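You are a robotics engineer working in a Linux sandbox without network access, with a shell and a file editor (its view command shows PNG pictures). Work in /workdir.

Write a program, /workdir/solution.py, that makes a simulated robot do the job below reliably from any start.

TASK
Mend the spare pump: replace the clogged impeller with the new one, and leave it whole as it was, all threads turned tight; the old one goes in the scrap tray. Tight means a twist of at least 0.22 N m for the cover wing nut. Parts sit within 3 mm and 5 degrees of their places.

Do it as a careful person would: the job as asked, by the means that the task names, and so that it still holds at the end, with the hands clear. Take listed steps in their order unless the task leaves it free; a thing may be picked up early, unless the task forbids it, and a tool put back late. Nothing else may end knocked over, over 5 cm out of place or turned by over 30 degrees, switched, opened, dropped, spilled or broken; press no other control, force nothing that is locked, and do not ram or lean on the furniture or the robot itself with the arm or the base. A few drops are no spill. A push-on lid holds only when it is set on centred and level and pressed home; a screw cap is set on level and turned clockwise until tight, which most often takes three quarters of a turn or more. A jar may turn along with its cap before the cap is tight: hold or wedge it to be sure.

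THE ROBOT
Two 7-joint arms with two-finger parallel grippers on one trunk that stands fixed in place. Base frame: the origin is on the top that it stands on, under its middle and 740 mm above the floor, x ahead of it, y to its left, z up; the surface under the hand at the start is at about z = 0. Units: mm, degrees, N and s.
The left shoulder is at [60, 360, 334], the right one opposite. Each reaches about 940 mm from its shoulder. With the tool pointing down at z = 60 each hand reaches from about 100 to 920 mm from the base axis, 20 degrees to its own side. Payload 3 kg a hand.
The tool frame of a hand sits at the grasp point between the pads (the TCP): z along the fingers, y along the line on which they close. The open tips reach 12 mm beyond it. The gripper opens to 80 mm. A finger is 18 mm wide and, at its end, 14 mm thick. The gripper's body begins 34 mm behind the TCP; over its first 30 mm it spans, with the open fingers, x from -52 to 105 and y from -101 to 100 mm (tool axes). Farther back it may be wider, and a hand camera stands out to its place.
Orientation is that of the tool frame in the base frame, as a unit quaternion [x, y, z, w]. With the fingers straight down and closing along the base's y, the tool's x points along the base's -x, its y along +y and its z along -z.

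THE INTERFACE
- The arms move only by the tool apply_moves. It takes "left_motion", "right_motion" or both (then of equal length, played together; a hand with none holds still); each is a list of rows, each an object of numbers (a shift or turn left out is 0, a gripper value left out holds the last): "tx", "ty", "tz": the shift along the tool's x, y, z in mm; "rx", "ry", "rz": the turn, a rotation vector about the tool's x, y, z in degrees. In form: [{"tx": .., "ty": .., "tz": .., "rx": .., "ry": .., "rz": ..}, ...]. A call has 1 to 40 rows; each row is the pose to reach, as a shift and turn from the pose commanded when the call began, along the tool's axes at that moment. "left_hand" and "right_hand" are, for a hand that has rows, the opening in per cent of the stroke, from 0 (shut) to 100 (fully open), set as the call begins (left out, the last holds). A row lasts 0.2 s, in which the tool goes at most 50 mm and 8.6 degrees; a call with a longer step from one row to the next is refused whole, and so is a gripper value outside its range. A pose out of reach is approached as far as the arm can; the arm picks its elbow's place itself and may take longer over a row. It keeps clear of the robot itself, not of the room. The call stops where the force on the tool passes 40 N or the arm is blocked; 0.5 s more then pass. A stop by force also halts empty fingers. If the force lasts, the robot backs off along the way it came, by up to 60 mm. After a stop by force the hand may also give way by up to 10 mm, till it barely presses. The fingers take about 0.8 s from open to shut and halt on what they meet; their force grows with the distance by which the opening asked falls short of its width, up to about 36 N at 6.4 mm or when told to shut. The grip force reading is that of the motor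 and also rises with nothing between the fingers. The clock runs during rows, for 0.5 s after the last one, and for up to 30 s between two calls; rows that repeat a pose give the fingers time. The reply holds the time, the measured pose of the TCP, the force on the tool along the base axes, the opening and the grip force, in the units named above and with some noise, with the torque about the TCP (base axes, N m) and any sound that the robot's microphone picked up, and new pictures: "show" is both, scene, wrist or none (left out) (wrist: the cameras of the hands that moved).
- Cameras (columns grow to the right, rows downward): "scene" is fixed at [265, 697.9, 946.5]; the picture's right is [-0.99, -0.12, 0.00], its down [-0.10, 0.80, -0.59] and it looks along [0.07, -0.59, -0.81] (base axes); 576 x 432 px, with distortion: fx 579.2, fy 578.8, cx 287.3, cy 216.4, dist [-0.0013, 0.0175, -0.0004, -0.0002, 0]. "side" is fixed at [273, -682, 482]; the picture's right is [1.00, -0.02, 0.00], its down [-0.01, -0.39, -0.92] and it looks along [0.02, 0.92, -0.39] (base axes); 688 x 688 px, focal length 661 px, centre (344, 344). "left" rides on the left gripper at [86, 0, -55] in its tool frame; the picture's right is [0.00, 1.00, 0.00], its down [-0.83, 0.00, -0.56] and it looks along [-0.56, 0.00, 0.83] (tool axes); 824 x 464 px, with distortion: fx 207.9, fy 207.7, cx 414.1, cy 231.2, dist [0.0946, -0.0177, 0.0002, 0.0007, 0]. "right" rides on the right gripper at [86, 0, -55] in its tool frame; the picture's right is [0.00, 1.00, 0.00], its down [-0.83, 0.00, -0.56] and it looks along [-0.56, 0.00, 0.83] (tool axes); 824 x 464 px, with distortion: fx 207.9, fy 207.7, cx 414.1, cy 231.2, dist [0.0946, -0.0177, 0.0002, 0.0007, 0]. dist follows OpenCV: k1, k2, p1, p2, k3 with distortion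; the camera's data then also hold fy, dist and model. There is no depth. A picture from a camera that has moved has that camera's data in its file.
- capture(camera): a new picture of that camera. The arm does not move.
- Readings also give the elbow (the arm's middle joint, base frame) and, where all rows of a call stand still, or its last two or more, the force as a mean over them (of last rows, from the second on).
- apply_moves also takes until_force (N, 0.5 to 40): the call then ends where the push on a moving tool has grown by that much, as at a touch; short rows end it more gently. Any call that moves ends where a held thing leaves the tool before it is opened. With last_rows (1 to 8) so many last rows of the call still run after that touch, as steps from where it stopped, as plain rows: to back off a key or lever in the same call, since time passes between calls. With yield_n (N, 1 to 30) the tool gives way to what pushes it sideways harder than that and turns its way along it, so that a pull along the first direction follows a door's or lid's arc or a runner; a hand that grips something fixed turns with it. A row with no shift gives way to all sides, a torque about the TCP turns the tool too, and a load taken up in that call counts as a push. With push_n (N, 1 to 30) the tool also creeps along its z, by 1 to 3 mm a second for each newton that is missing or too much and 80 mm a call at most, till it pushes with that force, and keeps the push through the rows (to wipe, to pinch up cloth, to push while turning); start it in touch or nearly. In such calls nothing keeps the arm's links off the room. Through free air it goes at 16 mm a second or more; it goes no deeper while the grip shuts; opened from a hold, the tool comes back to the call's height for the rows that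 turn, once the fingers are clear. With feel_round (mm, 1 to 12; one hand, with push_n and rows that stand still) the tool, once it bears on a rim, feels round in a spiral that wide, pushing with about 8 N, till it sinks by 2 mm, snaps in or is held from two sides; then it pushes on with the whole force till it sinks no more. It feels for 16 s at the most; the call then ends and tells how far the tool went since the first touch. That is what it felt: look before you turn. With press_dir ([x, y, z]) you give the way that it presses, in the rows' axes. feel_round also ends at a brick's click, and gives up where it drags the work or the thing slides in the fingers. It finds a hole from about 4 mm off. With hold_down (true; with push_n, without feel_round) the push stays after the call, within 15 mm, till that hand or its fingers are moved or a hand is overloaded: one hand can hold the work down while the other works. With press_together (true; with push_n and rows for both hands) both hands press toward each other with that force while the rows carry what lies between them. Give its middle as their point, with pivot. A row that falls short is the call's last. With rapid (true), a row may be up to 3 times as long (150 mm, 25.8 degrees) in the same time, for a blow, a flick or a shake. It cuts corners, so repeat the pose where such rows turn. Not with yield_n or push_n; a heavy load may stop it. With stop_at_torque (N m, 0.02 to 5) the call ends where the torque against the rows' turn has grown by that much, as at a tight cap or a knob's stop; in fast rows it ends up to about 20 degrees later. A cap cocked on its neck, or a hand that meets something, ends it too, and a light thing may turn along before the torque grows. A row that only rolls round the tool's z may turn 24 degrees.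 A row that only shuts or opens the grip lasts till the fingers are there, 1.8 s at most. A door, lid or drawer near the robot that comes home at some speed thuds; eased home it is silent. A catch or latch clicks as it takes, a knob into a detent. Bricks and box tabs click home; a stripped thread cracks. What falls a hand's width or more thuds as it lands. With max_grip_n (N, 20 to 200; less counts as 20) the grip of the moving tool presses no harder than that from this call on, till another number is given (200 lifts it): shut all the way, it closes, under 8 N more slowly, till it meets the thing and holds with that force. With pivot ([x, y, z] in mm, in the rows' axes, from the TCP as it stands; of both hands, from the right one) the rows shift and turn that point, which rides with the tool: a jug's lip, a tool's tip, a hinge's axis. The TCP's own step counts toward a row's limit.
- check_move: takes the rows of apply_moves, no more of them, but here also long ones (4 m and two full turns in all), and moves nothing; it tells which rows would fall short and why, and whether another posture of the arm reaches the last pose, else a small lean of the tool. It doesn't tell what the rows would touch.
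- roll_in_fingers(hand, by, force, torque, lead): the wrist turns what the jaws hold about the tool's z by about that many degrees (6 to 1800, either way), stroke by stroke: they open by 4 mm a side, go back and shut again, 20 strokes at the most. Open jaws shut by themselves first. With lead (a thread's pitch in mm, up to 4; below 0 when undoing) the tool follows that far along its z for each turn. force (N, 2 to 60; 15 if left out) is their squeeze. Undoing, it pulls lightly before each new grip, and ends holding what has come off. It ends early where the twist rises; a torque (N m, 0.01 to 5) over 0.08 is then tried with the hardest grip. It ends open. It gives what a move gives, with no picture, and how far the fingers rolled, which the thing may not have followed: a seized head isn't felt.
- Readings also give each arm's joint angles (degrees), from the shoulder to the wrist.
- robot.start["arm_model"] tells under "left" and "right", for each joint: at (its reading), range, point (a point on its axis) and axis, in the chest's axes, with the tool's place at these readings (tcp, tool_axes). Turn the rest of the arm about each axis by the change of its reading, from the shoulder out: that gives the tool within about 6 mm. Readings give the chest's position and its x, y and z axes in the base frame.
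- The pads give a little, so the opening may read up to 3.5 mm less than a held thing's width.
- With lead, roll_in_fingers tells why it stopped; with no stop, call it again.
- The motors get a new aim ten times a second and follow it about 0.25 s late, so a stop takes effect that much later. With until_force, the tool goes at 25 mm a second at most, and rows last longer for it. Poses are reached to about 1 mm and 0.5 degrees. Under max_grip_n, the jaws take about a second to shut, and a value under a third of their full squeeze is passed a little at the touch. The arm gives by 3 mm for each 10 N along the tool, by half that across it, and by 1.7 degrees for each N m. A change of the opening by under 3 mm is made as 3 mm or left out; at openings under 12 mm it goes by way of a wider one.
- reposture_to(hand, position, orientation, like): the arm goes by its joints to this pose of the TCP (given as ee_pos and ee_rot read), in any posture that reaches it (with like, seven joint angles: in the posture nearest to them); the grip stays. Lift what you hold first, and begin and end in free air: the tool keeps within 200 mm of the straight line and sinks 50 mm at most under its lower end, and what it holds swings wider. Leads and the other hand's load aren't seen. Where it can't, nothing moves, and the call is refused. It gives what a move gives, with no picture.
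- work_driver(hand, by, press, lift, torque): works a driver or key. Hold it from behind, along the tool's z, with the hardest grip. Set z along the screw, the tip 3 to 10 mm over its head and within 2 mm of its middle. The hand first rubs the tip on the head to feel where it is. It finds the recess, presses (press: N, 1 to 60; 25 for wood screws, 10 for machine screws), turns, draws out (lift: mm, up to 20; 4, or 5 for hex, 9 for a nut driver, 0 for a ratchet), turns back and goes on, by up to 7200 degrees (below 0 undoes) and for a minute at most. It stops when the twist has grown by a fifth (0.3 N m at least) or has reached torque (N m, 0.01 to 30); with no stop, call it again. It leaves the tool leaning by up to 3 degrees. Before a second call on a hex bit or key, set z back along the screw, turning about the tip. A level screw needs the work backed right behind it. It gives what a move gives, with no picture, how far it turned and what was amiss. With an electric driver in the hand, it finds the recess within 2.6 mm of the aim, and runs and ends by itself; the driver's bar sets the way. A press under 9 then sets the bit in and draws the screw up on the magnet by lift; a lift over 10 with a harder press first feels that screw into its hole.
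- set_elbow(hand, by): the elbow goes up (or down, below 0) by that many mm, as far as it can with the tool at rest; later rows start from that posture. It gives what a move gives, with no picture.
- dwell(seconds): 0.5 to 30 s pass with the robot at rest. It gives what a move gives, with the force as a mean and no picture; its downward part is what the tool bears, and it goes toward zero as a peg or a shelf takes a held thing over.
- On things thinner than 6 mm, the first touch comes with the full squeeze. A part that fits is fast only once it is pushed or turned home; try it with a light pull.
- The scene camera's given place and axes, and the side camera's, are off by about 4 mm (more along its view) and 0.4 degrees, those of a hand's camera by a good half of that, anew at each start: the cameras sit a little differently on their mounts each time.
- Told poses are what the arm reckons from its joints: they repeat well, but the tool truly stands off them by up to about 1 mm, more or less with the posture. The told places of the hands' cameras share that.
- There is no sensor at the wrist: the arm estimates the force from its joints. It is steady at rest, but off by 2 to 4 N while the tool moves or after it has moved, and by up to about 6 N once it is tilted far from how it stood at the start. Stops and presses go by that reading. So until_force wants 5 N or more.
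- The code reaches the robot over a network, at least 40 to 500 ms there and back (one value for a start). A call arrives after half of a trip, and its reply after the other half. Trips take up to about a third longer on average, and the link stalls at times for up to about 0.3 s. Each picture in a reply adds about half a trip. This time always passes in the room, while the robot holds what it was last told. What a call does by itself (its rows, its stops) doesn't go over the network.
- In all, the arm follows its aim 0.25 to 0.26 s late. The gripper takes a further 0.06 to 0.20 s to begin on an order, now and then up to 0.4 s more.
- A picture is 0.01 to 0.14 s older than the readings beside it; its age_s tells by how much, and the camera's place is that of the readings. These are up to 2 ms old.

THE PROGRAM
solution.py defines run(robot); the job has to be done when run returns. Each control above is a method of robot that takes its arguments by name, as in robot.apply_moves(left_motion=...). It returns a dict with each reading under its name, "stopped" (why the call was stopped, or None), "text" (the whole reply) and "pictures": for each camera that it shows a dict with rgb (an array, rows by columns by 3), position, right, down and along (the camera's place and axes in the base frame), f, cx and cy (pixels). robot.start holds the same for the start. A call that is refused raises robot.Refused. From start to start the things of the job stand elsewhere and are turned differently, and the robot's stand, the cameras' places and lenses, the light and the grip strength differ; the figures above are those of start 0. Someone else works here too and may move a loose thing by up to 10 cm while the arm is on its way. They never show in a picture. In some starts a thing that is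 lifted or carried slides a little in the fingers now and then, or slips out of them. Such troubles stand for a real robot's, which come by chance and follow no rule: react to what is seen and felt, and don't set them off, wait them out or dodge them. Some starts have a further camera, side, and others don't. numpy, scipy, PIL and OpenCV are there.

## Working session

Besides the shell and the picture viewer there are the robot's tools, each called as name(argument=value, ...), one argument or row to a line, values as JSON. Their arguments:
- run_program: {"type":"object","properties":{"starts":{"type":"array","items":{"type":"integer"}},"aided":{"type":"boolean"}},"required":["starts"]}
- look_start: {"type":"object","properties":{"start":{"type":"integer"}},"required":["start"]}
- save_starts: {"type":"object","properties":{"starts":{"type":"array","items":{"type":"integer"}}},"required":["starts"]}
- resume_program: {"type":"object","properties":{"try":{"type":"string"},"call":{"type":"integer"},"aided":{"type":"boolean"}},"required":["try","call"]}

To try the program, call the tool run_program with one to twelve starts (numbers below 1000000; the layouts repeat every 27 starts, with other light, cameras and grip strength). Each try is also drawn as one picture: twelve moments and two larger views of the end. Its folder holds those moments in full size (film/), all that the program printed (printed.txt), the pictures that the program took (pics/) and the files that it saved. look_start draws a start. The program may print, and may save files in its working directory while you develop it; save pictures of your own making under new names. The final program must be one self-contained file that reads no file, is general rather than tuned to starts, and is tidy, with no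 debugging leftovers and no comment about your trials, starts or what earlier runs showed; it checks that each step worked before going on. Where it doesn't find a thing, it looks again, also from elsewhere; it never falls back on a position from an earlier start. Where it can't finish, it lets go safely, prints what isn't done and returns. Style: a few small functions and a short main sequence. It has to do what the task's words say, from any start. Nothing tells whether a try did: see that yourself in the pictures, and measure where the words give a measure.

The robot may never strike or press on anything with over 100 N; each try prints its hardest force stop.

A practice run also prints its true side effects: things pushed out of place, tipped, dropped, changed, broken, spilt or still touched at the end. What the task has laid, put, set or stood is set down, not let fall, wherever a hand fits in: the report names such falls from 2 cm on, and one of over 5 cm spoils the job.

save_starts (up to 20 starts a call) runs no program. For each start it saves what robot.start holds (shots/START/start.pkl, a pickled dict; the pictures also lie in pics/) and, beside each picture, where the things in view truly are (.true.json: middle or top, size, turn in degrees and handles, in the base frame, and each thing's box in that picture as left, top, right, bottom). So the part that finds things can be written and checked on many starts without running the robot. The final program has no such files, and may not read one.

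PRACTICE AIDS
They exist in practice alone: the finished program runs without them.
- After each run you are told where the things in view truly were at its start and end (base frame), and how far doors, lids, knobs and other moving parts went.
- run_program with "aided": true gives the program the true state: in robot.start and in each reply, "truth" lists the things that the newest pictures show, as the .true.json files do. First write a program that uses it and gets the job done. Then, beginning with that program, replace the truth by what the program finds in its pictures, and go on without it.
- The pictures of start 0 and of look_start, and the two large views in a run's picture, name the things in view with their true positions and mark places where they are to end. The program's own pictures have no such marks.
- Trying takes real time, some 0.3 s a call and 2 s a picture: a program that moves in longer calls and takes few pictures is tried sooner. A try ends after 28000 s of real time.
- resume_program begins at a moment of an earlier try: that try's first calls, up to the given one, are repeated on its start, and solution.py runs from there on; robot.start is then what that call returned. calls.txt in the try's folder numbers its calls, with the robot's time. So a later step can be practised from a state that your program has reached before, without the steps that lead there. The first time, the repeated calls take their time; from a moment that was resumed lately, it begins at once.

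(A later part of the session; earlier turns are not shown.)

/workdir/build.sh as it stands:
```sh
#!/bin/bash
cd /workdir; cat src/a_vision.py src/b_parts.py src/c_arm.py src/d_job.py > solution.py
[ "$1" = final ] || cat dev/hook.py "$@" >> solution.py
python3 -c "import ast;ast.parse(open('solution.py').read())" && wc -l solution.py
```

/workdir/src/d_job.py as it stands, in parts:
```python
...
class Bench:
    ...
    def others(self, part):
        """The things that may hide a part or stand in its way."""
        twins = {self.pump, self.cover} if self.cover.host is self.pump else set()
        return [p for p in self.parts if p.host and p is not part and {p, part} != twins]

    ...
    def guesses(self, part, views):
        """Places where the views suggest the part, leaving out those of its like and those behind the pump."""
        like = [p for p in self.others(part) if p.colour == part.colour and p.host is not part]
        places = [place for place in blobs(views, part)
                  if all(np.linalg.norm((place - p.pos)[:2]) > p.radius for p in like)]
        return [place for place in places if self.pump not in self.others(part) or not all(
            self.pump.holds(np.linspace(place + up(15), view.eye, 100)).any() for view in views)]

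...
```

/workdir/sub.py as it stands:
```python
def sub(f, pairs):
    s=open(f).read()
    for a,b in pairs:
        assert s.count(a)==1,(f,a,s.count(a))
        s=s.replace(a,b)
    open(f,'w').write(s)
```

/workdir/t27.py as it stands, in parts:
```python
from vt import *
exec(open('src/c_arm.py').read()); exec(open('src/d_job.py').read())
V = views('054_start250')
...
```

```bash
cd /workdir && cat dev/hook.py; for s in 301 303 306; do echo "== $s"; grep -nE "TOSS|STOOD|MOVED|Trouble|GAVE" runs/055_start$s/log.txt | cut -c1-190 | head -40; done
```

```text
# ================= development hook (not part of the final program)
import pickle, json, time, traceback, sys, os
np.set_printoptions(suppress=True, precision=1, linewidth=250)
_LOG = open('log.txt', 'w'); _S = dict(n=0, truth=[], pic=0, views=[])
def log(*a): print(*a, file=_LOG, flush=True)
def _who():
    names = [f.name for f in traceback.extract_stack()[:-2] if f.name not in ('play', 'call', '<module>', 'run', '_run', '_run_code', '_run_module_as_main', '_brefit', 'attempt', '_dplay', 'wrapped', '<lambda>', '<listcomp>')]
    return '>'.join(names[-3:])
def _watch(truth, hand):
    now, count = {}, {}
    for t in truth:
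        k = count[t['name']] = count.get(t['name'], 0) + 1
        c = np.array(t.get('centre', t.get('top')), float)
        now[t['name'], k] = (c, t.get('yaw', 0), t.get('tilt', 0), hand.local(c), t.get('yaw', 0) - hand.yaw, t.get('foot_top_z'))
    for key, b in now.items():
        a = _S.setdefault('was', {}).setdefault(key, b)
        world = np.linalg.norm(a[0] - b[0]) > 2.5 or abs(fold(a[1] - b[1], 0, 360)) > 4 or abs(a[2] - b[2]) > 2
        inhand = np.linalg.norm(a[3] - b[3]) > 2.0 or abs(fold(a[4] - b[4], 0, 360)) > 3 or abs(a[2] - b[2]) > 2
        if world and inhand and not ('crank' in _who() and b[2] < 2 and np.linalg.norm((a[0] - b[0])[:2]) < 2 and 'nut' in key[0]):
            log(f"      MOVED {key[0]} {a[0]} y{a[1]:.0f} t{a[2]} -> {b[0]} y{b[1]:.0f} t{b[2]} z{b[5]} | hand {a[3]} y{fold(a[4],0,360):.0f} -> {b[3]} y{fold(b[4],0,360):.0f}")
        _S['was'][key] = b
class _Robot:
    def __init__(s, r): s.r, s.start, s.Refused = r, r.start, r.Refused
    def __getattr__(s, name):
        def call(**kw):
            res = getattr(s.r, name)(**kw); _S['n'] += 1
            if name == 'check_move':
                if 'every row' not in res['text']: log('   check', res['text'].split('(row')[1][:70])
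                return res
            side = kw.get('hand') or ('left' if 'left_motion' in kw else 'right')
            if res.get('truth') is not None and res.get('pictures'): _S['truth'] = res['truth']
            if side + '_ee_pos' not in res: return res
            g = lambda k: res[side + '_' + k]
            h = Thing([], axes=Rotation.from_quat(g('ee_rot')).as_matrix() @ FLIP)
            extra = [l[:160] for l in res['text'].split('\n') if l and not l.startswith(('left_', 'right_', 'chest', 'time_s', 'right joints allow', 'left joints allow', 'Picture', 'picture'))]
            extra = [l.replace('the force on the tool changed by as much as was asked', 'TOUCH').split('; the commanded')[0] for l in extra]
            log(f"#{_S['n']} {res['time_s']:.1f} {_who()} p={g('ee_pos')} y={h.yaw:.1f} t={h.tilt:.1f} F={g('force')} Mz={g('moment')[2]} gap={g('finger_gap')} q3={g('joint angles')[2]:.0f}", extra or '')
            if res.get('truth') is not None and _S.get('watch', True):
                _watch(s.r.check_move(**{side + '_motion': [{'tx': 0.0}]})['truth'], Thing([], g('ee_pos'), h.axes))
            for cam, p in (res.get('pictures') or {}).items():
                _S['pic'] += 1
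                b = _S.get('bench')
                _S['views'].append(dict(n=_S['n'], cam=cam, ee_pos=g('ee_pos'), ee_rot=g('ee_rot'), gap=g('finger_gap'), truth=res.get('truth'), who=_who(),
                    meta={k: v for k, v in p.items() if k != 'rgb'}, mount=b.arm.camera.mount.copy() if b and b.arm else np.zeros(6), wood=b.arm.camera.wood if b and b.arm else None))
            return res
        return call
_NAMES = {'pump': 'pump cover', 'scrap tray': 'scrap', 'cover': 'pump cover', 'wing nut': 'cover wing nut'}
def _truth(part):
    c = [t for t in _S['truth'] if t['name'] == _NAMES.get(part.name, part.name)]
    if not c or (part.name == 'pump' and part.shape is not CLOSED_PUMP): return ''
    t = min(c, key=lambda t: np.linalg.norm(np.array(t.get('centre', t.get('top'))[:2]) - part.pos[:2]))
    p = np.r_[t.get('centre', t.get('top'))[:2], t.get('foot_top_z', [0])[0] - 80 * (part.name == 'pump')]
    off = {'pump': 90, 'cover': 90}.get(part.name, 21.8 if 'imp' in part.name else 0)
    e = part.pos - p
    return f"err={e} eyaw={fold(part.yaw - t['yaw'] - off, 0, part.period or 1):.0f} tilt={t.get('tilt')}" + (' !!' if np.abs(e).max() > 2.5 or t.get('tilt', 0) > 2 else '')
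_refit = Bench.refit
def _brefit(s, part, view, slack=ON_A_TOP, trials=(), least=GOOD):
    _S['q'] = None
    q = _refit(s, part, view, slack, trials, least)
    log(f"      FIT {part.name} q={_S['q']:.2f}{'' if q else ' POOR'} n={len(trials)} at {part.pos} yaw={part.yaw:.1f} tilt={part.tilt:.1f}", _truth(part))
    return q
Bench.refit = _brefit
_best = best_pose
def best_pose(bench, part, choices, sweeps=()):
    r = _best(bench, part, choices, sweeps)
    t = Thing([], axes=r[1]); log(f"      POSE {part.name} clear={clearances(bench, part, [r])[0]:.0f} yaw={t.yaw:.0f} tilt={t.tilt:.0f} at {r[0]}")
    return r
_fit = fit
def fit(thing, views, *a, **k):
    q = _S['q'] = _fit(thing, views, *a, **k)
    if k.get('calibrate'): log(f'      CAL q={q:.2f}', np.round(views[0].camera.mount, 2).tolist())
    return q
_print = print
def print(*a, **k):
    if 'file' not in k: _print('      SAY', *a, file=_LOG, flush=True)
    _print(*a, **k)
_init = Bench.__init__
def _binit(s, robot): _init(s, robot); _S['bench'] = s
Bench.__init__ = _binit
_run = run
def run(robot):
    t0 = time.process_time()
    try: _run(_Robot(robot))
    except Exception:
        log(traceback.format_exc()); print('FAILED', traceback.format_exc()[-400:])
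    pickle.dump(_S['views'], open('views.pkl', 'wb'))
    log('END cpu', round(time.process_time() - t0))
== 301
45:      MOVED cover wing nut [245. 268. 105.] y-90 t0 -> [245. 268. 105.] y-38 t0 z[94.0, 116.0] | hand [ 0.2 -0.2 -2.2] y180 -> [ 1.   0.2 -2.2] y157
108:      MOVED cover wing nut [245. 132. 105.] y-90 t0 -> [245. 132. 105.] y-38 t0 z[94.0, 116.0] | hand [ 0.5  0.1 -2.5] y180 -> [ 1.2  0.1 -2.6] y157
236:      MOVED new impeller [396. -16. 129.] y-179 t0 -> [312.  -8.  23.] y4 t139 z[-21.0, 66.0] | hand [  0.    0.7 -14.3] y129 -> [ -45.2   72.4 -120.4] y-48
237:      MOVED scrap [345. -30.   4.] y-90 t0 -> [331. -27.   4.] y-89 t0 zNone | hand [ -42.1   32.7 -139.3] y-142 -> [ -48.6   45.8 -139.5] y-141
238:      MOVED scrap tray [345. -30.  14.] y-90 t0 -> [331. -27.  14.] y-89 t0 z[0.0, 28.0] | hand [ -42.1   32.7 -129.3] y-142 -> [ -48.6   45.8 -129.5] y-141
241:      TOSS new impeller at [397.2 -16.2   0. ]
270:      MOVED shaft cap [245. 200. 105.] y-90 t0 -> [245. 200. 144.] y-90 t0 z[136.0, 152.0] | hand [0.5 0.2 9.6] y180 -> [ 0.5 -0.1  6.6] y180
271:      MOVED clogged impeller [245. 200.  81.] y-90 t0 -> [245. 201. 121.] y-90 t0 z[106.0, 136.0] | hand [  0.4   0.2 -14.4] y180 -> [  1.4  -0.1 -16.4] y180
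285:      STOOD new impeller
305:      MOVED new impeller [312.  -8.  23.] y4 t139 -> [356.  -5.  22.] y39 t139 z[-17.0, 61.0] | hand [  15.5  -49.3 -154. ] y-108 -> [   1.8  -91.  -155.2] y-73
306:      MOVED shaft cap [272. -41. 186.] y-60 t0 -> [ 185. -127.    8.] y-26 t0 z[0.0, 16.0] | hand [0.4 0.1 9.1] y-172 -> [ -47.3  113.3 -168.8] y-138
307:      MOVED clogged impeller [272. -41. 163.] y-60 t0 -> [ 244. -134.   25.] y152 t18 z[0.0, 50.0] | hand [  0.3   0.1 -13.9] y-172 -> [ -75.9   61.2 -151.8] y40
308:      MOVED scrap [331. -27.   4.] y-89 t0 -> [342. -23.   4.] y-80 t0 zNone | hand [  -9.3  -59.8 -172.9] y159 -> [  -9.7  -71.3 -173.1] y168
309:      MOVED scrap tray [331. -27.  14.] y-89 t0 -> [342. -23.  14.] y-80 t0 z[0.0, 28.0] | hand [  -9.2  -59.8 -162.9] y159 -> [  -9.7  -71.3 -163.1] y168
310:      MOVED penlight [ 190. -160.   11.] y1 t0 -> [ 184. -171.   11.] y-9 t0 z[0.0, 22.0] | hand [ -79.7  120.8 -165.6] y-111 -> [ -87.7  130.7 -165.7] y-121
313:      TOSS new impeller at [271.2 -41.    0. ]
363:      SAY Trouble: the new impeller is nowhere to be seen
428:      SAY Trouble: the new impeller is nowhere to be seen
478:      SAY Trouble: the new impeller is nowhere to be seen
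479:      SAY GAVE UP new impeller 1
504:      MOVED new impeller [356.  -5.  22.] y39 t139 -> [349. -10.  19.] y30 t180 z[4.0, 34.0] | hand [  -4.6    9.2 -154. ] y-19 -> [ -13.    12.4 -157.3] y-28
505:      MOVED pump cover [367.  -6. 159.] y-122 t0 -> [445. -39.  35.] y-101 t16 z[-11.0, 82.0] | hand [  0.4  -0.  -17. ] y-180 -> [  13.9  -84.1 -140.8] y-159
506:      MOVED scrap [342. -23.   4.] y-80 t0 -> [333. -18.   4.] y-81 t0 zNone | hand [ -27.3   11.3 -172. ] y-138 -> [ -28.3   21.6 -172.3] y-139
507:      MOVED scrap tray [342. -23.  14.] y-80 t0 -> [333. -18.  14.] y-81 t0 z[0.0, 28.0] | hand [ -27.3   11.3 -162. ] y-138 -> [ -28.3   21.6 -162.3] y-139
510:      TOSS cover at [365.3  -7.1   0. ]
534:      MOVED pump cover [445. -39. 325.] y-101 t16 -> [ 540. -262.  326.] y-60 t1 z[299.0, 354.0] | hand [ -4.6  -0.5 -16.3] y-119 -> [ -5.4  -0.  -16.9] y-120
572:      STOOD cover
598:      MOVED new impeller [348. -11.  19.] y30 t180 -> [349.  12.  22.] y12 t140 z[-18.0, 62.0] | hand [  62.7  -34.1 -130.3] y-97 -> [  79.6  -48.2 -127.1] y-115
599:      MOVED pump cover [358. -81. 133.] y-53 t0 -> [ 357. -141.   35.] y-30 t15 z[-14.0, 84.0] | hand [  0.4   0.4 -16.6] y180 -> [ -47.4   37.5 -114.8] y-157
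602:      TOSS cover at [358.4 -80.4   0. ]
624:      MOVED pump cover [ 357. -141.  164.] y-30 t15 -> [ 539. -259.  164.] y-45 t0 z[138.0, 190.0] | hand [  4.9   0.1 -15.8] y-133 -> [  4.3   0.6 -16. ] y-135
661:      STOOD cover
686:      MOVED pump cover [280. -50. 108.] y-74 t0 -> [244. -53.  41.] y-65 t25 z[-15.0, 96.0] | hand [ -0.7   0.6 -16.1] y-180 -> [  6.3  36.2 -83.4] y-171
689:      TOSS cover at [279.9 -49.7   0. ]
711:      MOVED pump cover [243. -53. 165.] y-64 t26 -> [ 541. -257.  164.] y-135 t4 z[134.0, 194.0] | hand [ -6.6  -0.3 -14.7] y103 -> [ -5.7  -0.4 -14.5] y105
718:      MOVED pump cover [ 540. -258.   37.] y-136 t4 -> [ 540. -258.   26.] y-135 t1 z[0.0, 53.0] | hand [ -5.8  -0.2 -14.8] y104 -> [ -5.5   0.4 -15.7] y105
757:      STOOD cover
778:      MOVED new impeller [350.  12.  22.] y13 t139 -> [364.  -3.  23.] y46 t139 z[-22.0, 67.0] | hand [ -19.2  -18.5 -146.6] y-108 -> [ -39.5  -22.8 -145.8] y-75
779:      MOVED pump cover [324.  19. 152.] y-59 t0 -> [251.  45.  39.] y-121 t22 z[-7.0, 86.0] | hand [  0.9   0.  -16.7] y-180 -> [  59.8   49.5 -130.3] y118
780:      MOVED scrap [334. -17.   4.] y-81 t0 -> [348. -25.   4.] y-78 t0 zNone | hand [ -36.    10.1 -164.5] y158 -> [ -50.3    2.3 -164.7] y161
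== 303
45:      MOVED cover wing nut [295. 268. 105.] y-90 t0 -> [295. 268. 105.] y-38 t0 z[94.0, 116.0] | hand [-0.6 -0.3 -2.1] y180 -> [-1.5 -0.2 -2.4] y157
109:      MOVED cover wing nut [295. 132. 105.] y-90 t0 -> [295. 132. 105.] y-38 t0 z[94.0, 116.0] | hand [ 0.3 -0.1 -2.4] y180 -> [-0.7 -0.2 -2.6] y156
215:      MOVED new impeller [518. -36. 120.] y-118 t0 -> [452. -47.  23.] y-76 t139 z[-22.0, 67.0] | hand [  0.2  -0.3 -13.8] y-171 -> [ -47.7   46.3 -111. ] y-129
216:      MOVED scrap [472. -35.   4.] y-76 t0 -> [469. -36.   4.] y-77 t0 zNone | hand [ -26.6   37.4 -129.7] y-129 -> [ -28.8   39.2 -130. ] y-130
217:      MOVED scrap tray [472. -35.  14.] y-76 t0 -> [469. -36.  14.] y-77 t0 z[0.0, 28.0] | hand [ -26.5   37.4 -119.7] y-129 -> [ -28.8   39.2 -120. ] y-130
220:      TOSS new impeller at [517.9 -36.7   0. ]
246:      SAY Trouble: the new impeller doesn't come off
269:      MOVED shaft cap [295. 200. 106.] y-91 t0 -> [296. 199. 146.] y-91 t0 z[138.0, 154.0] | hand [ 0.7  0.4 10.8] y179 -> [ 0.2 -0.6  8.8] y179
283:      STOOD new impeller
306:      MOVED new impeller [452. -47.  23.] y-76 t139 -> [457. -39.  22.] y-39 t139 z[-18.0, 62.0] | hand [  59.1    7.7 -112. ] y-180 -> [  64.7    0.8 -113.1] y-143
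307:      MOVED shaft cap [ 473. -102.  144.] y-69 t0 -> [ 610. -134.   10.] y-53 t89 z[-4.0, 25.0] | hand [ 0.1 -0.5  8.7] y-173 -> [ -63.7 -125.4 -126.5] y-157
308:      MOVED clogged impeller [ 473. -103.  121.] y-68 t0 -> [ 474. -132.   32.] y-55 t34 z[-6.0, 69.0] | hand [ -0.8  -0.1 -14.3] y-172 -> [ -29.7    6.2 -103.5] y-159
310:      MOVED shaft cap [ 610. -134.   10.] y-53 t89 -> [ 608. -131.   10.] y-53 t90 z[-3.0, 23.0] | hand [ -63.7 -125.4 -126.5] y-157 -> [ -60.2 -124.3 -126.4] y-157
312:      TOSS new impeller at [ 472.7 -102.4    0. ]
383:      SAY Trouble: the new impeller is nowhere to be seen
523:      SAY Trouble: the new impeller is not where it was
663:      SAY Trouble: the new impeller is not where it was
664:      SAY GAVE UP new impeller 1
689:      MOVED new impeller [457. -39.  22.] y-39 t139 -> [453. -36.  23.] y-45 t141 z[-14.0, 59.0] | hand [ 40.1  42.  -89.9] y-121 -> [ 42.7  46.5 -89.1] y-127
690:      MOVED pump cover [493. -85.  95.] y-98 t0 -> [499. -86.  55.] y-91 t9 z[17.0, 93.0] | hand [ -0.1  -0.1 -16.8] y-180 -> [ -0.2  -6.1 -57. ] y-173
691:      MOVED clogged impeller [ 474. -132.   32.] y-55 t34 -> [ 476. -144.   28.] y-57 t25 z[-4.0, 61.0] | hand [-49.5  12.  -79.7] y-137 -> [-60.9   8.5 -83.8] y-139
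694:      TOSS cover at [493.1 -84.8   0. ]
715:      MOVED new impeller [453. -36.  23.] y-45 t142 -> [455. -35.  22.] y-50 t139 z[-18.0, 62.0] | hand [ 46.1  47.5 -49.2] y-134 -> [  47.7   44.7 -158.2] y-138
717:      MOVED pump cover [499. -87. 163.] y-92 t9 -> [201.  20. 161.] y-90 t0 z[136.0, 187.0] | hand [ -2.9  -0.8 -17.2] y180 -> [ -2.5  -0.4 -17.8] y180
749:      MOVED clogged impeller [ 476. -144.   28.] y-57 t25 -> [ 472. -147.   30.] y-59 t30 z[-7.0, 68.0] | hand [ 95.3 -36.1 -22.6] y-147 -> [ 91.8 -32.  -13.2] y-149
754:      STOOD cover
772:      MOVED clogged impeller [ 473. -148.   30.] y-60 t30 -> [ 474. -150.   15.] y-66 t0 z[0.0, 30.0] | hand [ 90.6 -33.2 -12.6] y-151 -> [  88.6  -34.3 -165.2] y-157
776:      MOVED new impeller [455. -35.  22.] y-50 t139 -> [441. -25.  19.] y-52 t180 z[4.0, 34.0] | hand [ 76.9 -15.1 -81.4] y-147 -> [ 88.7  -2.5 -84.3] y-149
777:      MOVED pump cover [ 450. -114.   86.] y-83 t0 -> [ 405. -119.   41.] y-66 t25 z[-14.0, 95.0] | hand [ -0.7   0.  -17.3] y180 -> [ -0.   45.1 -62.3] y-163
778:      MOVED scrap [469. -32.   4.] y-77 t0 -> [465. -30.   4.] y-77 t0 zNone | hand [ 78.1 -29.5 -99.3] y-174 -> [ 80.7 -25.7 -99.3] y-174
779:      MOVED scrap tray [469. -32.  14.] y-77 t0 -> [465. -30.  14.] y-77 t0 z[0.0, 28.0] | hand [ 78.1 -29.4 -89.3] y-174 -> [ 80.7 -25.7 -89.3] y-174
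782:      TOSS cover at [ 450.2 -112.6    0. ]
804:      MOVED pump cover [ 405. -118.  163.] y-66 t25 -> [200.  21. 164.] y-14 t0 z[138.0, 189.0] | hand [  7.9  -0.5 -16.4] y-102 -> [  8.6   0.1 -14.8] y-104
843:      STOOD cover
864:      MOVED pump cover [471.  49. 135.] y-65 t0 -> [488.  72.  44.] y-60 t20 z[-14.0, 102.0] | hand [ -0.   -0.4 -17. ] y180 -> [  13.9  -24.4 -108. ] y-175
867:      TOSS cover at [470.5  48.4   0. ]
893:      MOVED pump cover [488.  72. 325.] y-59 t21 -> [200.  25. 322.] y-57 t10 z[279.0, 365.0] | hand [ -7.7   0.  -16.9] y-146 -> [ -7.8  -0.1 -17. ] y-147
902:      MOVED pump cover [200.  26.  32.] y-57 t9 -> [201.  22.  26.] y-55 t0 z[0.0, 51.0] | hand [ -7.    0.4 -17. ] y-147 -> [-13.2  -0.6 -21.1] y-145
931:      MOVED pump cover [ 420. -199.   32.] y-60 t0 -> [ 421. -199.   28.] y-60 t4 z[-2.0, 59.0] | hand [  0.5  -0.6 -16.7] y-180 -> [  0.   -1.2 -20.8] y-180
941:      STOOD cover
== 306
46:      MOVED cover wing nut [245. 218. 105.] y-90 t0 -> [245. 218. 105.] y-37 t0 z[94.0, 116.0] | hand [-0.7 -0.3 -2.1] y180 -> [-0.4  0.  -2.4] y157
114:      MOVED cover wing nut [245.  82. 105.] y-90 t0 -> [245.  82. 105.] y-38 t0 z[94.0, 116.0] | hand [ 0.5 -0.3 -3.1] y-180 -> [ 0.1 -0.1 -3.2] y157
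244:      MOVED new impeller [417. -43. 165.] y-49 t0 -> [346. -60.  22.] y-54 t139 z[-17.0, 62.0] | hand [ -0.4  -0.  -14.2] y-112 -> [ -48.3   55.9 -157. ] y-117
245:      MOVED scrap [382. -68.   4.] y-70 t0 -> [375. -69.   4.] y-69 t0 zNone | hand [ -39.2   19.9 -175. ] y-133 -> [ -43.3   25.9 -175. ] y-132
246:      MOVED scrap tray [382. -68.  14.] y-70 t0 -> [375. -69.  14.] y-69 t0 z[0.0, 28.0] | hand [ -39.2   19.9 -165. ] y-133 -> [ -43.2   25.9 -165. ] y-132
249:      TOSS new impeller at [416.4 -42.9   0. ]
275:      SAY Trouble: the new impeller doesn't come off
297:      SAY Trouble: the new impeller doesn't come off
318:      SAY Trouble: the new impeller doesn't come off
319:      SAY GAVE UP new impeller 0
347:      MOVED new impeller [346. -60.  22.] y-54 t139 -> [332. -74.  22.] y-58 t139 z[-17.0, 61.0] | hand [ -96.1   14.  -126.6] y-112 -> [-115.2   18.4 -126.7] y-116
348:      MOVED pump cover [410.  14. 131.] y-122 t0 -> [397.  32.  43.] y-90 t17 z[-7.0, 93.0] | hand [  0.1  -0.4 -17.1] y-180 -> [   9.    19.7 -105.2] y-148
349:      MOVED scrap [375. -69.   4.] y-69 t0 -> [372. -82.   4.] y-72 t0 zNone | hand [ -88.2  -15.4 -144.4] y-127 -> [-100.7  -19.8 -144.4] y-130
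350:      MOVED scrap tray [375. -69.  14.] y-69 t0 -> [372. -82.  14.] y-72 t0 z[0.0, 28.0] | hand [ -88.3  -15.4 -134.4] y-127 -> [-100.7  -19.8 -134.4] y-130
351:      MOVED pump leaflet [518. 257. 133.] y-87 t0 -> [526. 260. 133.] y-85 t0 z[0.0, 265.0] | hand [263.4  37.3 -14.1] y-145 -> [270.3  32.1 -14.1] y-143
354:      TOSS cover at [409.6  14.8   0. ]
374:      MOVED pump cover [397.  32.  43.] y-90 t17 -> [395.  32.  45.] y-89 t20 z[-13.0, 102.0] | hand [ -6.3  -2.9 -16.9] y-150 -> [ -7.8  -0.7 -15.6] y-149
375:      MOVED scrap [372. -82.   4.] y-72 t0 -> [369. -83.   4.] y-71 t0 zNone | hand [-123.   -39.1  -31.6] y-132 -> [-126.2  -36.2  -33. ] y-131
376:      MOVED scrap tray [372. -82.  14.] y-72 t0 -> [369. -83.  14.] y-71 t0 z[0.0, 28.0] | hand [-120.9  -39.1  -21.8] y-132 -> [-124.2  -36.2  -23.3] y-131
380:      MOVED pump cover [394.  31. 324.] y-89 t20 -> [555. -98. 324.] y-59 t10 z[283.0, 366.0] | hand [ -7.9  -0.2 -15.6] y-149 -> [ -7.3   0.4 -15.9] y-148
390:      MOVED pump cover [556. -98.  32.] y-59 t9 -> [ 558. -100.   26.] y-58 t0 z[0.0, 51.0] | hand [ -7.7   0.2 -15.3] y-149 -> [-11.7  -1.6 -20.2] y-148
415:      MOVED pump cover [ 559. -100.   26.] y-58 t0 -> [ 553. -105.   26.] y-59 t0 z[0.0, 51.0] | hand [ -0.7  -0.6 -17.1] y179 -> [  -0.9    5.4 -153.6] y179
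416:      SAY Trouble: a part slipped out of the fingers
448:      STOOD cover
466:      MOVED pump cover [ 540. -180.   26.] y-90 t0 -> [ 553. -179.   26.] y-91 t0 z[0.0, 51.0] | hand [  0.4  -0.5 -16.8] y-180 -> [   0.8  -13.8 -154.1] y179
467:      SAY Trouble: a part slipped out of the fingers
490:      MOVED new impeller [330. -75.  22.] y-57 t139 -> [314. -61.  22.] y-86 t142 z[-18.0, 62.0] | hand [ 20.4  22.5 -93. ] y-136 -> [ 30.9  41.  -93.1] y-164
491:      MOVED pump cover [ 348. -100.   98.] y-101 t0 -> [374. -98.  40.] y-106 t17 z[-11.0, 91.0] | hand [ -0.3  -0.1 -16.9] y-180 -> [  6.8 -25.2 -75. ] y176
492:      MOVED scrap [369. -83.   4.] y-71 t0 -> [365. -83.   4.] y-69 t0 zNone | hand [  20.2  -17.4 -111. ] y-150 -> [  19.6  -13.4 -111.1] y-147
493:      MOVED scrap tray [369. -83.  14.] y-71 t0 -> [365. -83.  14.] y-69 t0 z[0.0, 28.0] | hand [  20.2  -17.4 -101. ] y-150 -> [  19.6  -13.4 -101.1] y-147
496:      TOSS cover at [ 347.3 -100.3    0. ]
518:      MOVED pump cover [374. -99. 164.] y-106 t16 -> [ 539. -100.  163.] y-30 t0 z[137.0, 189.0] | hand [ -4.3  -0.4 -16.1] y-118 -> [ -5.2   0.5 -15.9] y-120
555:      STOOD cover
576:      MOVED new impeller [314. -61.  22.] y-86 t142 -> [312. -59.  22.] y-88 t142 z[-18.0, 62.0] | hand [  10.9   98.6 -117.5] y-161 -> [  12.1  100.8 -118. ] y-163
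577:      MOVED pump cover [406. -97. 123.] y-105 t0 -> [ 379. -111.   48.] y-101 t16 z[5.0, 91.0] | hand [  0.2   0.1 -16.8] y-180 -> [-20.7  22.5 -92. ] y-176
580:      TOSS cover at [405.5 -96.6   0. ]
602:      MOVED pump cover [ 378. -112.  162.] y-101 t16 -> [ 560. -100.  163.] y-165 t0 z[137.0, 189.0] | hand [ -4.9   0.1 -16.7] y105 -> [ -4.6  -0.2 -16.8] y105
646:      STOOD cover
667:      MOVED new impeller [312. -59.  22.] y-88 t142 -> [314. -49.  22.] y-86 t143 z[-18.0, 63.0] | hand [  96.4   -3.8 -136.6] y172 -> [ 106.    -6.4 -136.6] y175
668:      MOVED pump cover [ 325. -155.  141.] y-80 t0 -> [ 294. -176.   39.] y-98 t22 z[-19.0, 97.0] | hand [ -0.2  -0.4 -17.5] y-180 -> [ -16.2   33.4 -119.4] y163
```

```bash
cd /workdir && python3 - <<'E'
from sub import sub
sub('src/d_job.py', [("""        like = [p for p in self.others(part) if p.colour == part.colour and p.host is not part]
""", """        like = [p for p in self.others(part) if (p.colour == part.colour or p.shape is part.shape) and p.host is not part]
""")])
E
awk 'length>120 {print FILENAME": "FNR}' src/*.py; grep -n "def guesses" -A8 src/d_job.py
```

```text
src/d_job.py: 134
132:    def guesses(self, part, views):
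133-        """Places where the views suggest the part, leaving out those of its like and those behind the pump."""
134-        like = [p for p in self.others(part) if (p.colour == part.colour or p.shape is part.shape) and p.host is not part]
135-        places = [place for place in blobs(views, part)
136-                  if all(np.linalg.norm((place - p.pos)[:2]) > p.radius for p in like)]
137-        return [place for place in places if self.pump not in self.others(part) or not all(
138-            self.pump.holds(np.linspace(place + up(15), view.eye, 100)).any() for view in views)]
139-
140-    def in_tray(self, place):
```

```bash
cd /workdir && python3 - <<'E'
from sub import sub
sub('src/d_job.py', [("""        like = [p for p in self.others(part) if (p.colour == part.colour or p.shape is part.shape) and p.host is not part]
""", """        like = [p for p in self.others(part)
                if (p.colour == part.colour or p.shape is part.shape) and p.host is not part]
""")])
E
awk 'length>120 {print FILENAME": "FNR}' src/*.py; ./build.sh
```

```text
1356 solution.py
```

run_program(
  starts=[250,257,271,272,274,277,280,283,286,289,292,295],
  aided=true,
)

```text
start 250: the program ran to its end; ended at 1105 s after 1103 calls; force stops 0; side effects: none; picture: runs/056_start250/film.png
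truly, at the start (base frame, mm): new impeller middle [119.0, -11.0, 15.0], turned -34.0 degrees; pump cover middle [195.0, 200.0, 106.0], turned -90.0 degrees; shaft cap middle [195.0, 200.0, 105.0], turned -90.0 degrees; cover wing nut middle [195.0, 268.0, 105.0], turned -90.0 degrees; cover wing nut middle [195.0, 132.0, 105.0], turned -90.0 degrees; scrap top [272.0, 10.0, 4.0], turned -96.0 degrees; pump leaflet middle [557.0, 267.0, 133.0], turned -79.0 degrees
truly, at the end (base frame, mm): new impeller middle [195.0, 200.0, 81.0], turned -90.0 degrees; pump cover middle [195.0, 200.0, 106.0], turned -90.0 degrees; shaft cap middle [195.0, 200.0, 105.0], turned -85.0 degrees; cover wing nut middle [195.0, 268.0, 105.0], turned -31.0 degrees; cover wing nut middle [195.0, 132.0, 105.0], turned 128.0 degrees; clogged impeller middle [271.0, 10.0, 19.0], turned -90.0 degrees; scrap top [272.0, 10.0, 4.0], turned -96.0 degrees; spare pump body middle [208.0, 200.0, 53.0], turned -90.0 degrees; scrap tray middle [272.0, 10.0, 14.0], turned -96.0 degrees; penlight middle [140.0, -160.0, 11.0], turned 1.0 degrees; grease tub middle [-20.0, -120.0, 35.0], turned -86.0 degrees; pump leaflet middle [557.0, 267.0, 133.0], turned -79.0 degrees
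Trouble: the new impeller doesn't sit right
Trouble: the right arm can't reach [195. 268. 314.]
Trouble: the wing nut has slid in the fingers

start 257: the program ran to its end; ended at 1066 s after 943 calls; force stops 0; side effects: none; picture: runs/056_start257/film.png
truly, at the start (base frame, mm): new impeller middle [144.0, -96.0, 15.0], turned 146.0 degrees; pump cover middle [195.0, 150.0, 106.0], turned -90.0 degrees; shaft cap middle [195.0, 150.0, 105.0], turned -90.0 degrees; cover wing nut middle [195.0, 218.0, 105.0], turned -90.0 degrees; cover wing nut middle [195.0, 82.0, 105.0], turned -90.0 degrees; scrap top [278.0, -72.0, 4.0], turned -98.0 degrees; pump leaflet middle [521.0, 201.0, 133.0], turned -99.0 degrees; scrap tray middle [278.0, -72.0, 14.0], turned -98.0 degrees
truly, at the end (base frame, mm): new impeller middle [195.0, 150.0, 81.0], turned 150.0 degrees; pump cover middle [194.0, 150.0, 106.0], turned -90.0 degrees; shaft cap middle [195.0, 150.0, 106.0], turned -81.0 degrees; cover wing nut middle [195.0, 218.0, 105.0], turned 134.0 degrees; cover wing nut middle [195.0, 82.0, 105.0], turned -46.0 degrees; clogged impeller middle [279.0, -71.0, 19.0], turned -90.0 degrees; scrap top [278.0, -72.0, 4.0], turned -98.0 degrees; spare pump body middle [208.0, 150.0, 53.0], turned -90.0 degrees; scrap tray middle [278.0, -72.0, 14.0], turned -98.0 degrees; pump leaflet middle [521.0, 201.0, 133.0], turned -99.0 degrees; penlight middle [140.0, -210.0, 11.0], turned 1.0 degrees; grease tub middle [-20.0, -170.0, 35.0], turned -86.0 degrees

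start 271: the program ran to its end; ended at 1157 s after 1067 calls; force stops 0; side effects: none; picture: runs/056_start271/film.png
truly, at the start (base frame, mm): new impeller middle [124.0, 36.0, 15.0], turned 54.0 degrees; pump cover middle [295.0, 200.0, 106.0], turned -90.0 degrees; shaft cap middle [295.0, 200.0, 105.0], turned -90.0 degrees; cover wing nut middle [295.0, 268.0, 105.0], turned -90.0 degrees; cover wing nut middle [295.0, 132.0, 105.0], turned -90.0 degrees; scrap top [438.0, -15.0, 4.0], turned -92.0 degrees; pump leaflet middle [622.0, 198.0, 133.0], turned -91.0 degrees; scrap tray middle [438.0, -15.0, 14.0], turned -92.0 degrees; spare pump body middle [308.0, 200.0, 53.0], turned -90.0 degrees
truly, at the end (base frame, mm): new impeller middle [295.0, 200.0, 81.0], turned -31.0 degrees; pump cover middle [295.0, 201.0, 106.0], turned -90.0 degrees; shaft cap middle [295.0, 200.0, 105.0], turned -90.0 degrees; cover wing nut middle [295.0, 268.0, 105.0], turned 128.0 degrees; cover wing nut middle [295.0, 132.0, 105.0], turned -50.0 degrees; clogged impeller middle [440.0, -14.0, 19.0], turned -132.0 degrees; scrap top [438.0, -15.0, 4.0], turned -92.0 degrees; spare pump body middle [308.0, 200.0, 53.0], turned -90.0 degrees; scrap tray middle [438.0, -15.0, 14.0], turned -92.0 degrees; pump leaflet middle [622.0, 198.0, 133.0], turned -91.0 degrees; penlight middle [240.0, -160.0, 11.0], turned 1.0 degrees; grease tub middle [80.0, -120.0, 35.0], turned -86.0 degrees
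Trouble: a part slipped out of the fingers
Trouble: a part slipped out of the fingers
Trouble: a part slipped out of the fingers

start 272: the program ran to its end; ended at 1213 s after 1169 calls; force stops 0; side effects: none; picture: runs/056_start272/film.png
truly, at the start (base frame, mm): new impeller middle [139.0, -84.0, 15.0], turned -174.0 degrees; pump cover middle [195.0, 150.0, 106.0], turned -90.0 degrees; shaft cap middle [195.0, 150.0, 105.0], turned -90.0 degrees; cover wing nut middle [195.0, 218.0, 105.0], turned -90.0 degrees; cover wing nut middle [195.0, 82.0, 105.0], turned -90.0 degrees; scrap top [260.0, -103.0, 4.0], turned -92.0 degrees; pump leaflet middle [522.0, 96.0, 133.0], turned -98.0 degrees
truly, at the end (base frame, mm): new impeller middle [341.0, 200.0, 15.0], turned -127.0 degrees; pump cover middle [439.0, -261.0, 26.0], turned -91.0 degrees; shaft cap middle [541.0, -280.0, 8.0], turned -15.0 degrees; cover wing nut middle [320.0, 279.0, 11.0], turned -90.0 degrees; cover wing nut middle [280.0, 20.0, 11.0], turned -59.0 degrees; clogged impeller middle [260.0, -103.0, 19.0], turned -120.0 degrees; scrap top [260.0, -103.0, 4.0], turned -92.0 degrees; pump leaflet middle [522.0, 96.0, 133.0], turned -98.0 degrees; spare pump body middle [209.0, 150.0, 53.0], turned -90.0 degrees; scrap tray middle [260.0, -103.0, 14.0], turned -92.0 degrees
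Trouble: a part slipped out of the fingers
Trouble: stopped in row 1 (right hand): the force on the tool changed by as much as was asked; the commanded pose now lies on the row's line, as far along as the tool got
Trouble: stopped in row 1 (right hand): the force on the tool changed by as much as was asked; the commanded pose now lies on the row's line, as far along as the tool got
Trouble: the new impeller can't be taken straight
Trouble: stopped in row 1 (right hand): the force on the tool changed by as much as was asked; the commanded pose now lies on the row's line, as far along as the tool got
Trouble: the new impeller can't be taken straight
Trouble: stopped in row 1 (right hand): the force on the tool changed by as much as was asked; the commanded pose now lies on the row's line, as far along as the tool got
Trouble: the new impeller can't be taken straight
Not done: mount new impeller
Not done: press on shaft cap
Not done: mount cover
Not done: screw on wing nut
Not done: screw on wing nut
Not done: tighten wing nut
Not done: tighten wing nut

start 274: the program ran to its end; ended at 1124 s after 900 calls; force stops 0; side effects: none; picture: runs/056_start274/film.png
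truly, at the start (base frame, mm): new impeller middle [218.0, 48.0, 15.0], turned -136.0 degrees; pump cover middle [245.0, 200.0, 106.0], turned -90.0 degrees; cover wing nut middle [245.0, 268.0, 105.0], turned -90.0 degrees; cover wing nut middle [245.0, 132.0, 105.0], turned -90.0 degrees; scrap top [345.0, -30.0, 4.0], turned -90.0 degrees; pump leaflet middle [577.0, 207.0, 133.0], turned -75.0 degrees; scrap tray middle [345.0, -30.0, 14.0], turned -90.0 degrees
truly, at the end (base frame, mm): new impeller middle [246.0, 200.0, 81.0], turned -150.0 degrees; pump cover middle [245.0, 200.0, 106.0], turned -90.0 degrees; shaft cap middle [245.0, 200.0, 105.0], turned -69.0 degrees; cover wing nut middle [245.0, 268.0, 105.0], turned 137.0 degrees; cover wing nut middle [245.0, 132.0, 105.0], turned -50.0 degrees; clogged impeller middle [346.0, -28.0, 19.0], turned -120.0 degrees; scrap top [345.0, -30.0, 4.0], turned -90.0 degrees; spare pump body middle [258.0, 200.0, 53.0], turned -90.0 degrees; scrap tray middle [345.0, -30.0, 14.0], turned -90.0 degrees; pump leaflet middle [577.0, 207.0, 133.0], turned -75.0 degrees; penlight middle [190.0, -160.0, 11.0], turned 1.0 degrees; grease tub middle [30.0, -120.0, 35.0], turned -86.0 degrees

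start 277: the program ran to its end; ended at 1282 s after 1028 calls; force stops 0; side effects: none; picture: runs/056_start277/film.png
truly, at the start (base frame, mm): new impeller middle [119.0, -11.0, 15.0], turned -34.0 degrees; pump cover middle [195.0, 200.0, 106.0], turned -90.0 degrees; shaft cap middle [195.0, 200.0, 105.0], turned -90.0 degrees; cover wing nut middle [195.0, 268.0, 105.0], turned -90.0 degrees; cover wing nut middle [195.0, 132.0, 105.0], turned -90.0 degrees; scrap top [272.0, 10.0, 4.0], turned -96.0 degrees; pump leaflet middle [557.0, 267.0, 133.0], turned -79.0 degrees; scrap tray middle [272.0, 10.0, 14.0], turned -96.0 degrees
truly, at the end (base frame, mm): new impeller middle [195.0, 200.0, 81.0], turned -150.0 degrees; pump cover middle [195.0, 200.0, 106.0], turned -90.0 degrees; shaft cap middle [195.0, 200.0, 105.0], turned -72.0 degrees; cover wing nut middle [195.0, 268.0, 105.0], turned -31.0 degrees; cover wing nut middle [195.0, 132.0, 105.0], turned -53.0 degrees; clogged impeller middle [271.0, 11.0, 19.0], turned -90.0 degrees; scrap top [272.0, 10.0, 4.0], turned -96.0 degrees; spare pump body middle [208.0, 200.0, 53.0], turned -90.0 degrees; scrap tray middle [272.0, 10.0, 14.0], turned -96.0 degrees; penlight middle [140.0, -160.0, 11.0], turned 1.0 degrees; grease tub middle [-20.0, -120.0, 35.0], turned -86.0 degrees; pump leaflet middle [557.0, 267.0, 133.0], turned -79.0 degrees
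Trouble: the right arm can't reach [195. 268. 314.]

start 280: the program ran to its end; ended at 989 s after 947 calls; force stops 0; side effects: none; picture: runs/056_start280/film.png
truly, at the start (base frame, mm): new impeller middle [149.0, -61.0, 15.0], turned -67.0 degrees; pump cover middle [245.0, 150.0, 106.0], turned -90.0 degrees; shaft cap middle [245.0, 150.0, 105.0], turned -90.0 degrees; cover wing nut middle [245.0, 218.0, 105.0], turned -90.0 degrees; cover wing nut middle [245.0, 82.0, 105.0], turned -90.0 degrees; clogged impeller middle [245.0, 150.0, 81.0], turned -90.0 degrees; scrap top [354.0, -107.0, 4.0], turned -118.0 degrees; pump leaflet middle [557.0, 259.0, 133.0], turned -95.0 degrees; scrap tray middle [354.0, -107.0, 14.0], turned -118.0 degrees
truly, at the end (base frame, mm): new impeller middle [245.0, 150.0, 81.0], turned -90.0 degrees; pump cover middle [245.0, 150.0, 106.0], turned -90.0 degrees; shaft cap middle [245.0, 150.0, 105.0], turned -69.0 degrees; cover wing nut middle [245.0, 218.0, 105.0], turned -51.0 degrees; cover wing nut middle [245.0, 82.0, 105.0], turned -45.0 degrees; clogged impeller middle [355.0, -106.0, 19.0], turned -90.0 degrees; scrap top [355.0, -106.0, 4.0], turned -118.0 degrees; spare pump body middle [259.0, 150.0, 53.0], turned -90.0 degrees; scrap tray middle [355.0, -106.0, 14.0], turned -118.0 degrees; pump leaflet middle [557.0, 259.0, 133.0], turned -95.0 degrees; penlight middle [190.0, -210.0, 11.0], turned 1.0 degrees; grease tub middle [30.0, -170.0, 35.0], turned -86.0 degrees
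Trouble: the new impeller is not where it was

start 283: the program ran to its end; ended at 931 s after 946 calls; force stops 0; side effects: none; picture: runs/056_start283/film.png
truly, at the start (base frame, mm): new impeller middle [98.0, 98.0, 15.0], turned 10.0 degrees; pump cover middle [295.0, 200.0, 106.0], turned -90.0 degrees; shaft cap middle [295.0, 200.0, 105.0], turned -90.0 degrees; cover wing nut middle [295.0, 268.0, 105.0], turned -90.0 degrees; cover wing nut middle [295.0, 132.0, 105.0], turned -90.0 degrees; scrap top [332.0, 1.0, 4.0], turned -109.0 degrees; pump leaflet middle [609.0, 200.0, 133.0], turned -89.0 degrees; scrap tray middle [332.0, 1.0, 14.0], turned -109.0 degrees; spare pump body middle [308.0, 200.0, 53.0], turned -90.0 degrees
truly, at the end (base frame, mm): new impeller middle [295.0, 200.0, 81.0], turned -89.0 degrees; pump cover middle [295.0, 201.0, 106.0], turned -89.0 degrees; shaft cap middle [295.0, 200.0, 105.0], turned -88.0 degrees; cover wing nut middle [295.0, 268.0, 105.0], turned -45.0 degrees; cover wing nut middle [295.0, 132.0, 105.0], turned -48.0 degrees; clogged impeller middle [333.0, 1.0, 19.0], turned -90.0 degrees; scrap top [332.0, 1.0, 4.0], turned -109.0 degrees; spare pump body middle [308.0, 200.0, 53.0], turned -90.0 degrees; scrap tray middle [332.0, 1.0, 14.0], turned -109.0 degrees; pump leaflet middle [609.0, 200.0, 133.0], turned -89.0 degrees; penlight middle [240.0, -160.0, 11.0], turned 1.0 degrees; grease tub middle [80.0, -120.0, 35.0], turned -86.0 degrees

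start 286: the program ran to its end; ended at 1084 s after 974 calls; force stops 0; side effects: none; picture: runs/056_start286/film.png
truly, at the start (base frame, mm): new impeller middle [99.0, -2.0, 15.0], turned -4.0 degrees; pump cover middle [295.0, 200.0, 106.0], turned -90.0 degrees; shaft cap middle [295.0, 200.0, 105.0], turned -90.0 degrees; cover wing nut middle [295.0, 268.0, 105.0], turned -90.0 degrees; cover wing nut middle [295.0, 132.0, 105.0], turned -90.0 degrees; clogged impeller middle [295.0, 200.0, 81.0], turned -90.0 degrees; scrap top [410.0, -9.0, 4.0], turned -41.0 degrees; pump leaflet middle [667.0, 191.0, 133.0], turned -85.0 degrees; spare pump body middle [308.0, 200.0, 53.0], turned -90.0 degrees; scrap tray middle [410.0, -9.0, 14.0], turned -41.0 degrees
truly, at the end (base frame, mm): new impeller middle [295.0, 200.0, 81.0], turned 150.0 degrees; pump cover middle [295.0, 201.0, 106.0], turned -90.0 degrees; shaft cap middle [295.0, 200.0, 105.0], turned -68.0 degrees; cover wing nut middle [295.0, 268.0, 105.0], turned -42.0 degrees; cover wing nut middle [295.0, 132.0, 105.0], turned -39.0 degrees; clogged impeller middle [410.0, -8.0, 19.0], turned -90.0 degrees; scrap top [410.0, -9.0, 4.0], turned -41.0 degrees; spare pump body middle [309.0, 200.0, 53.0], turned -90.0 degrees; scrap tray middle [410.0, -9.0, 14.0], turned -41.0 degrees; penlight middle [240.0, -160.0, 11.0], turned 1.0 degrees; grease tub middle [80.0, -120.0, 35.0], turned -86.0 degrees; pump leaflet middle [667.0, 191.0, 133.0], turned -85.0 degrees

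start 289: the program ran to its end; ended at 886 s after 871 calls; force stops 0; side effects: none; picture: runs/056_start289/film.png
truly, at the start (base frame, mm): new impeller middle [134.0, 89.0, 15.0], turned -1.0 degrees; pump cover middle [295.0, 200.0, 106.0], turned -90.0 degrees; shaft cap middle [295.0, 200.0, 105.0], turned -90.0 degrees; cover wing nut middle [295.0, 268.0, 105.0], turned -90.0 degrees; cover wing nut middle [295.0, 132.0, 105.0], turned -90.0 degrees; scrap top [267.0, -25.0, 4.0], turned -72.0 degrees; pump leaflet middle [538.0, 298.0, 133.0], turned -85.0 degrees; spare pump body middle [308.0, 200.0, 53.0], turned -90.0 degrees; scrap tray middle [267.0, -25.0, 14.0], turned -72.0 degrees
truly, at the end (base frame, mm): new impeller middle [295.0, 200.0, 81.0], turned -90.0 degrees; pump cover middle [294.0, 200.0, 106.0], turned -90.0 degrees; shaft cap middle [295.0, 200.0, 105.0], turned -65.0 degrees; cover wing nut middle [295.0, 268.0, 105.0], turned 134.0 degrees; cover wing nut middle [295.0, 132.0, 105.0], turned -46.0 degrees; clogged impeller middle [267.0, -24.0, 19.0], turned -106.0 degrees; scrap top [267.0, -25.0, 4.0], turned -72.0 degrees; spare pump body middle [308.0, 200.0, 53.0], turned -90.0 degrees; scrap tray middle [267.0, -25.0, 14.0], turned -72.0 degrees; pump leaflet middle [538.0, 298.0, 133.0], turned -85.0 degrees; penlight middle [240.0, -160.0, 11.0], turned 1.0 degrees; grease tub middle [80.0, -120.0, 35.0], turned -86.0 degrees

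start 292: the program ran to its end; ended at 1017 s after 983 calls; force stops 0; side effects: none; picture: runs/056_start292/film.png
truly, at the start (base frame, mm): new impeller middle [119.0, -12.0, 15.0], turned 7.0 degrees; pump cover middle [245.0, 150.0, 106.0], turned -90.0 degrees; shaft cap middle [245.0, 150.0, 105.0], turned -90.0 degrees; cover wing nut middle [245.0, 218.0, 105.0], turned -90.0 degrees; cover wing nut middle [245.0, 82.0, 105.0], turned -90.0 degrees; scrap top [280.0, -49.0, 4.0], turned -117.0 degrees; pump leaflet middle [521.0, 234.0, 133.0], turned -98.0 degrees; scrap tray middle [280.0, -49.0, 14.0], turned -117.0 degrees; spare pump body middle [258.0, 150.0, 53.0], turned -90.0 degrees
truly, at the end (base frame, mm): new impeller middle [245.0, 150.0, 81.0], turned 91.0 degrees; pump cover middle [245.0, 150.0, 106.0], turned -90.0 degrees; shaft cap middle [245.0, 150.0, 105.0], turned -78.0 degrees; cover wing nut middle [245.0, 218.0, 105.0], turned 140.0 degrees; cover wing nut middle [245.0, 82.0, 105.0], turned -49.0 degrees; clogged impeller middle [281.0, -49.0, 19.0], turned -90.0 degrees; scrap top [280.0, -49.0, 4.0], turned -117.0 degrees; spare pump body middle [259.0, 150.0, 53.0], turned -90.0 degrees; scrap tray middle [280.0, -49.0, 14.0], turned -117.0 degrees; pump leaflet middle [521.0, 234.0, 133.0], turned -98.0 degrees; penlight middle [190.0, -210.0, 11.0], turned 1.0 degrees; grease tub middle [30.0, -170.0, 35.0], turned -86.0 degrees
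Trouble: the new impeller is not where it was

start 295: the program ran to its end; ended at 1025 s after 1035 calls; force stops 0; side effects: none; picture: runs/056_start295/film.png
truly, at the start (base frame, mm): new impeller middle [239.0, -28.0, 15.0], turned -1.0 degrees; pump cover middle [295.0, -200.0, 106.0], turned -90.0 degrees; shaft cap middle [295.0, -200.0, 105.0], turned -90.0 degrees; cover wing nut middle [295.0, -132.0, 105.0], turned -90.0 degrees; cover wing nut middle [295.0, -268.0, 105.0], turned -90.0 degrees; scrap top [484.0, -371.0, 4.0], turned -88.0 degrees; pump leaflet middle [670.0, -173.0, 133.0], turned -88.0 degrees; penlight middle [240.0, -560.0, 11.0], turned 1.0 degrees; scrap tray middle [484.0, -371.0, 14.0], turned -88.0 degrees; spare pump body middle [309.0, -200.0, 53.0], turned -90.0 degrees
truly, at the end (base frame, mm): new impeller middle [295.0, -198.0, 81.0], turned 30.0 degrees; pump cover middle [294.0, -198.0, 106.0], turned -89.0 degrees; shaft cap middle [294.0, -198.0, 105.0], turned -92.0 degrees; cover wing nut middle [294.0, -130.0, 105.0], turned 133.0 degrees; cover wing nut middle [294.0, -266.0, 105.0], turned 134.0 degrees; clogged impeller middle [473.0, -350.0, 19.0], turned 0.0 degrees; scrap top [484.0, -371.0, 4.0], turned -88.0 degrees; spare pump body middle [307.0, -198.0, 53.0], turned -90.0 degrees; scrap tray middle [484.0, -371.0, 14.0], turned -88.0 degrees; penlight middle [240.0, -560.0, 11.0], turned 1.0 degrees; pump leaflet middle [670.0, -173.0, 133.0], turned -88.0 degrees
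Trouble: a part slipped out of the fingers
Trouble: the new impeller is not where it was
```

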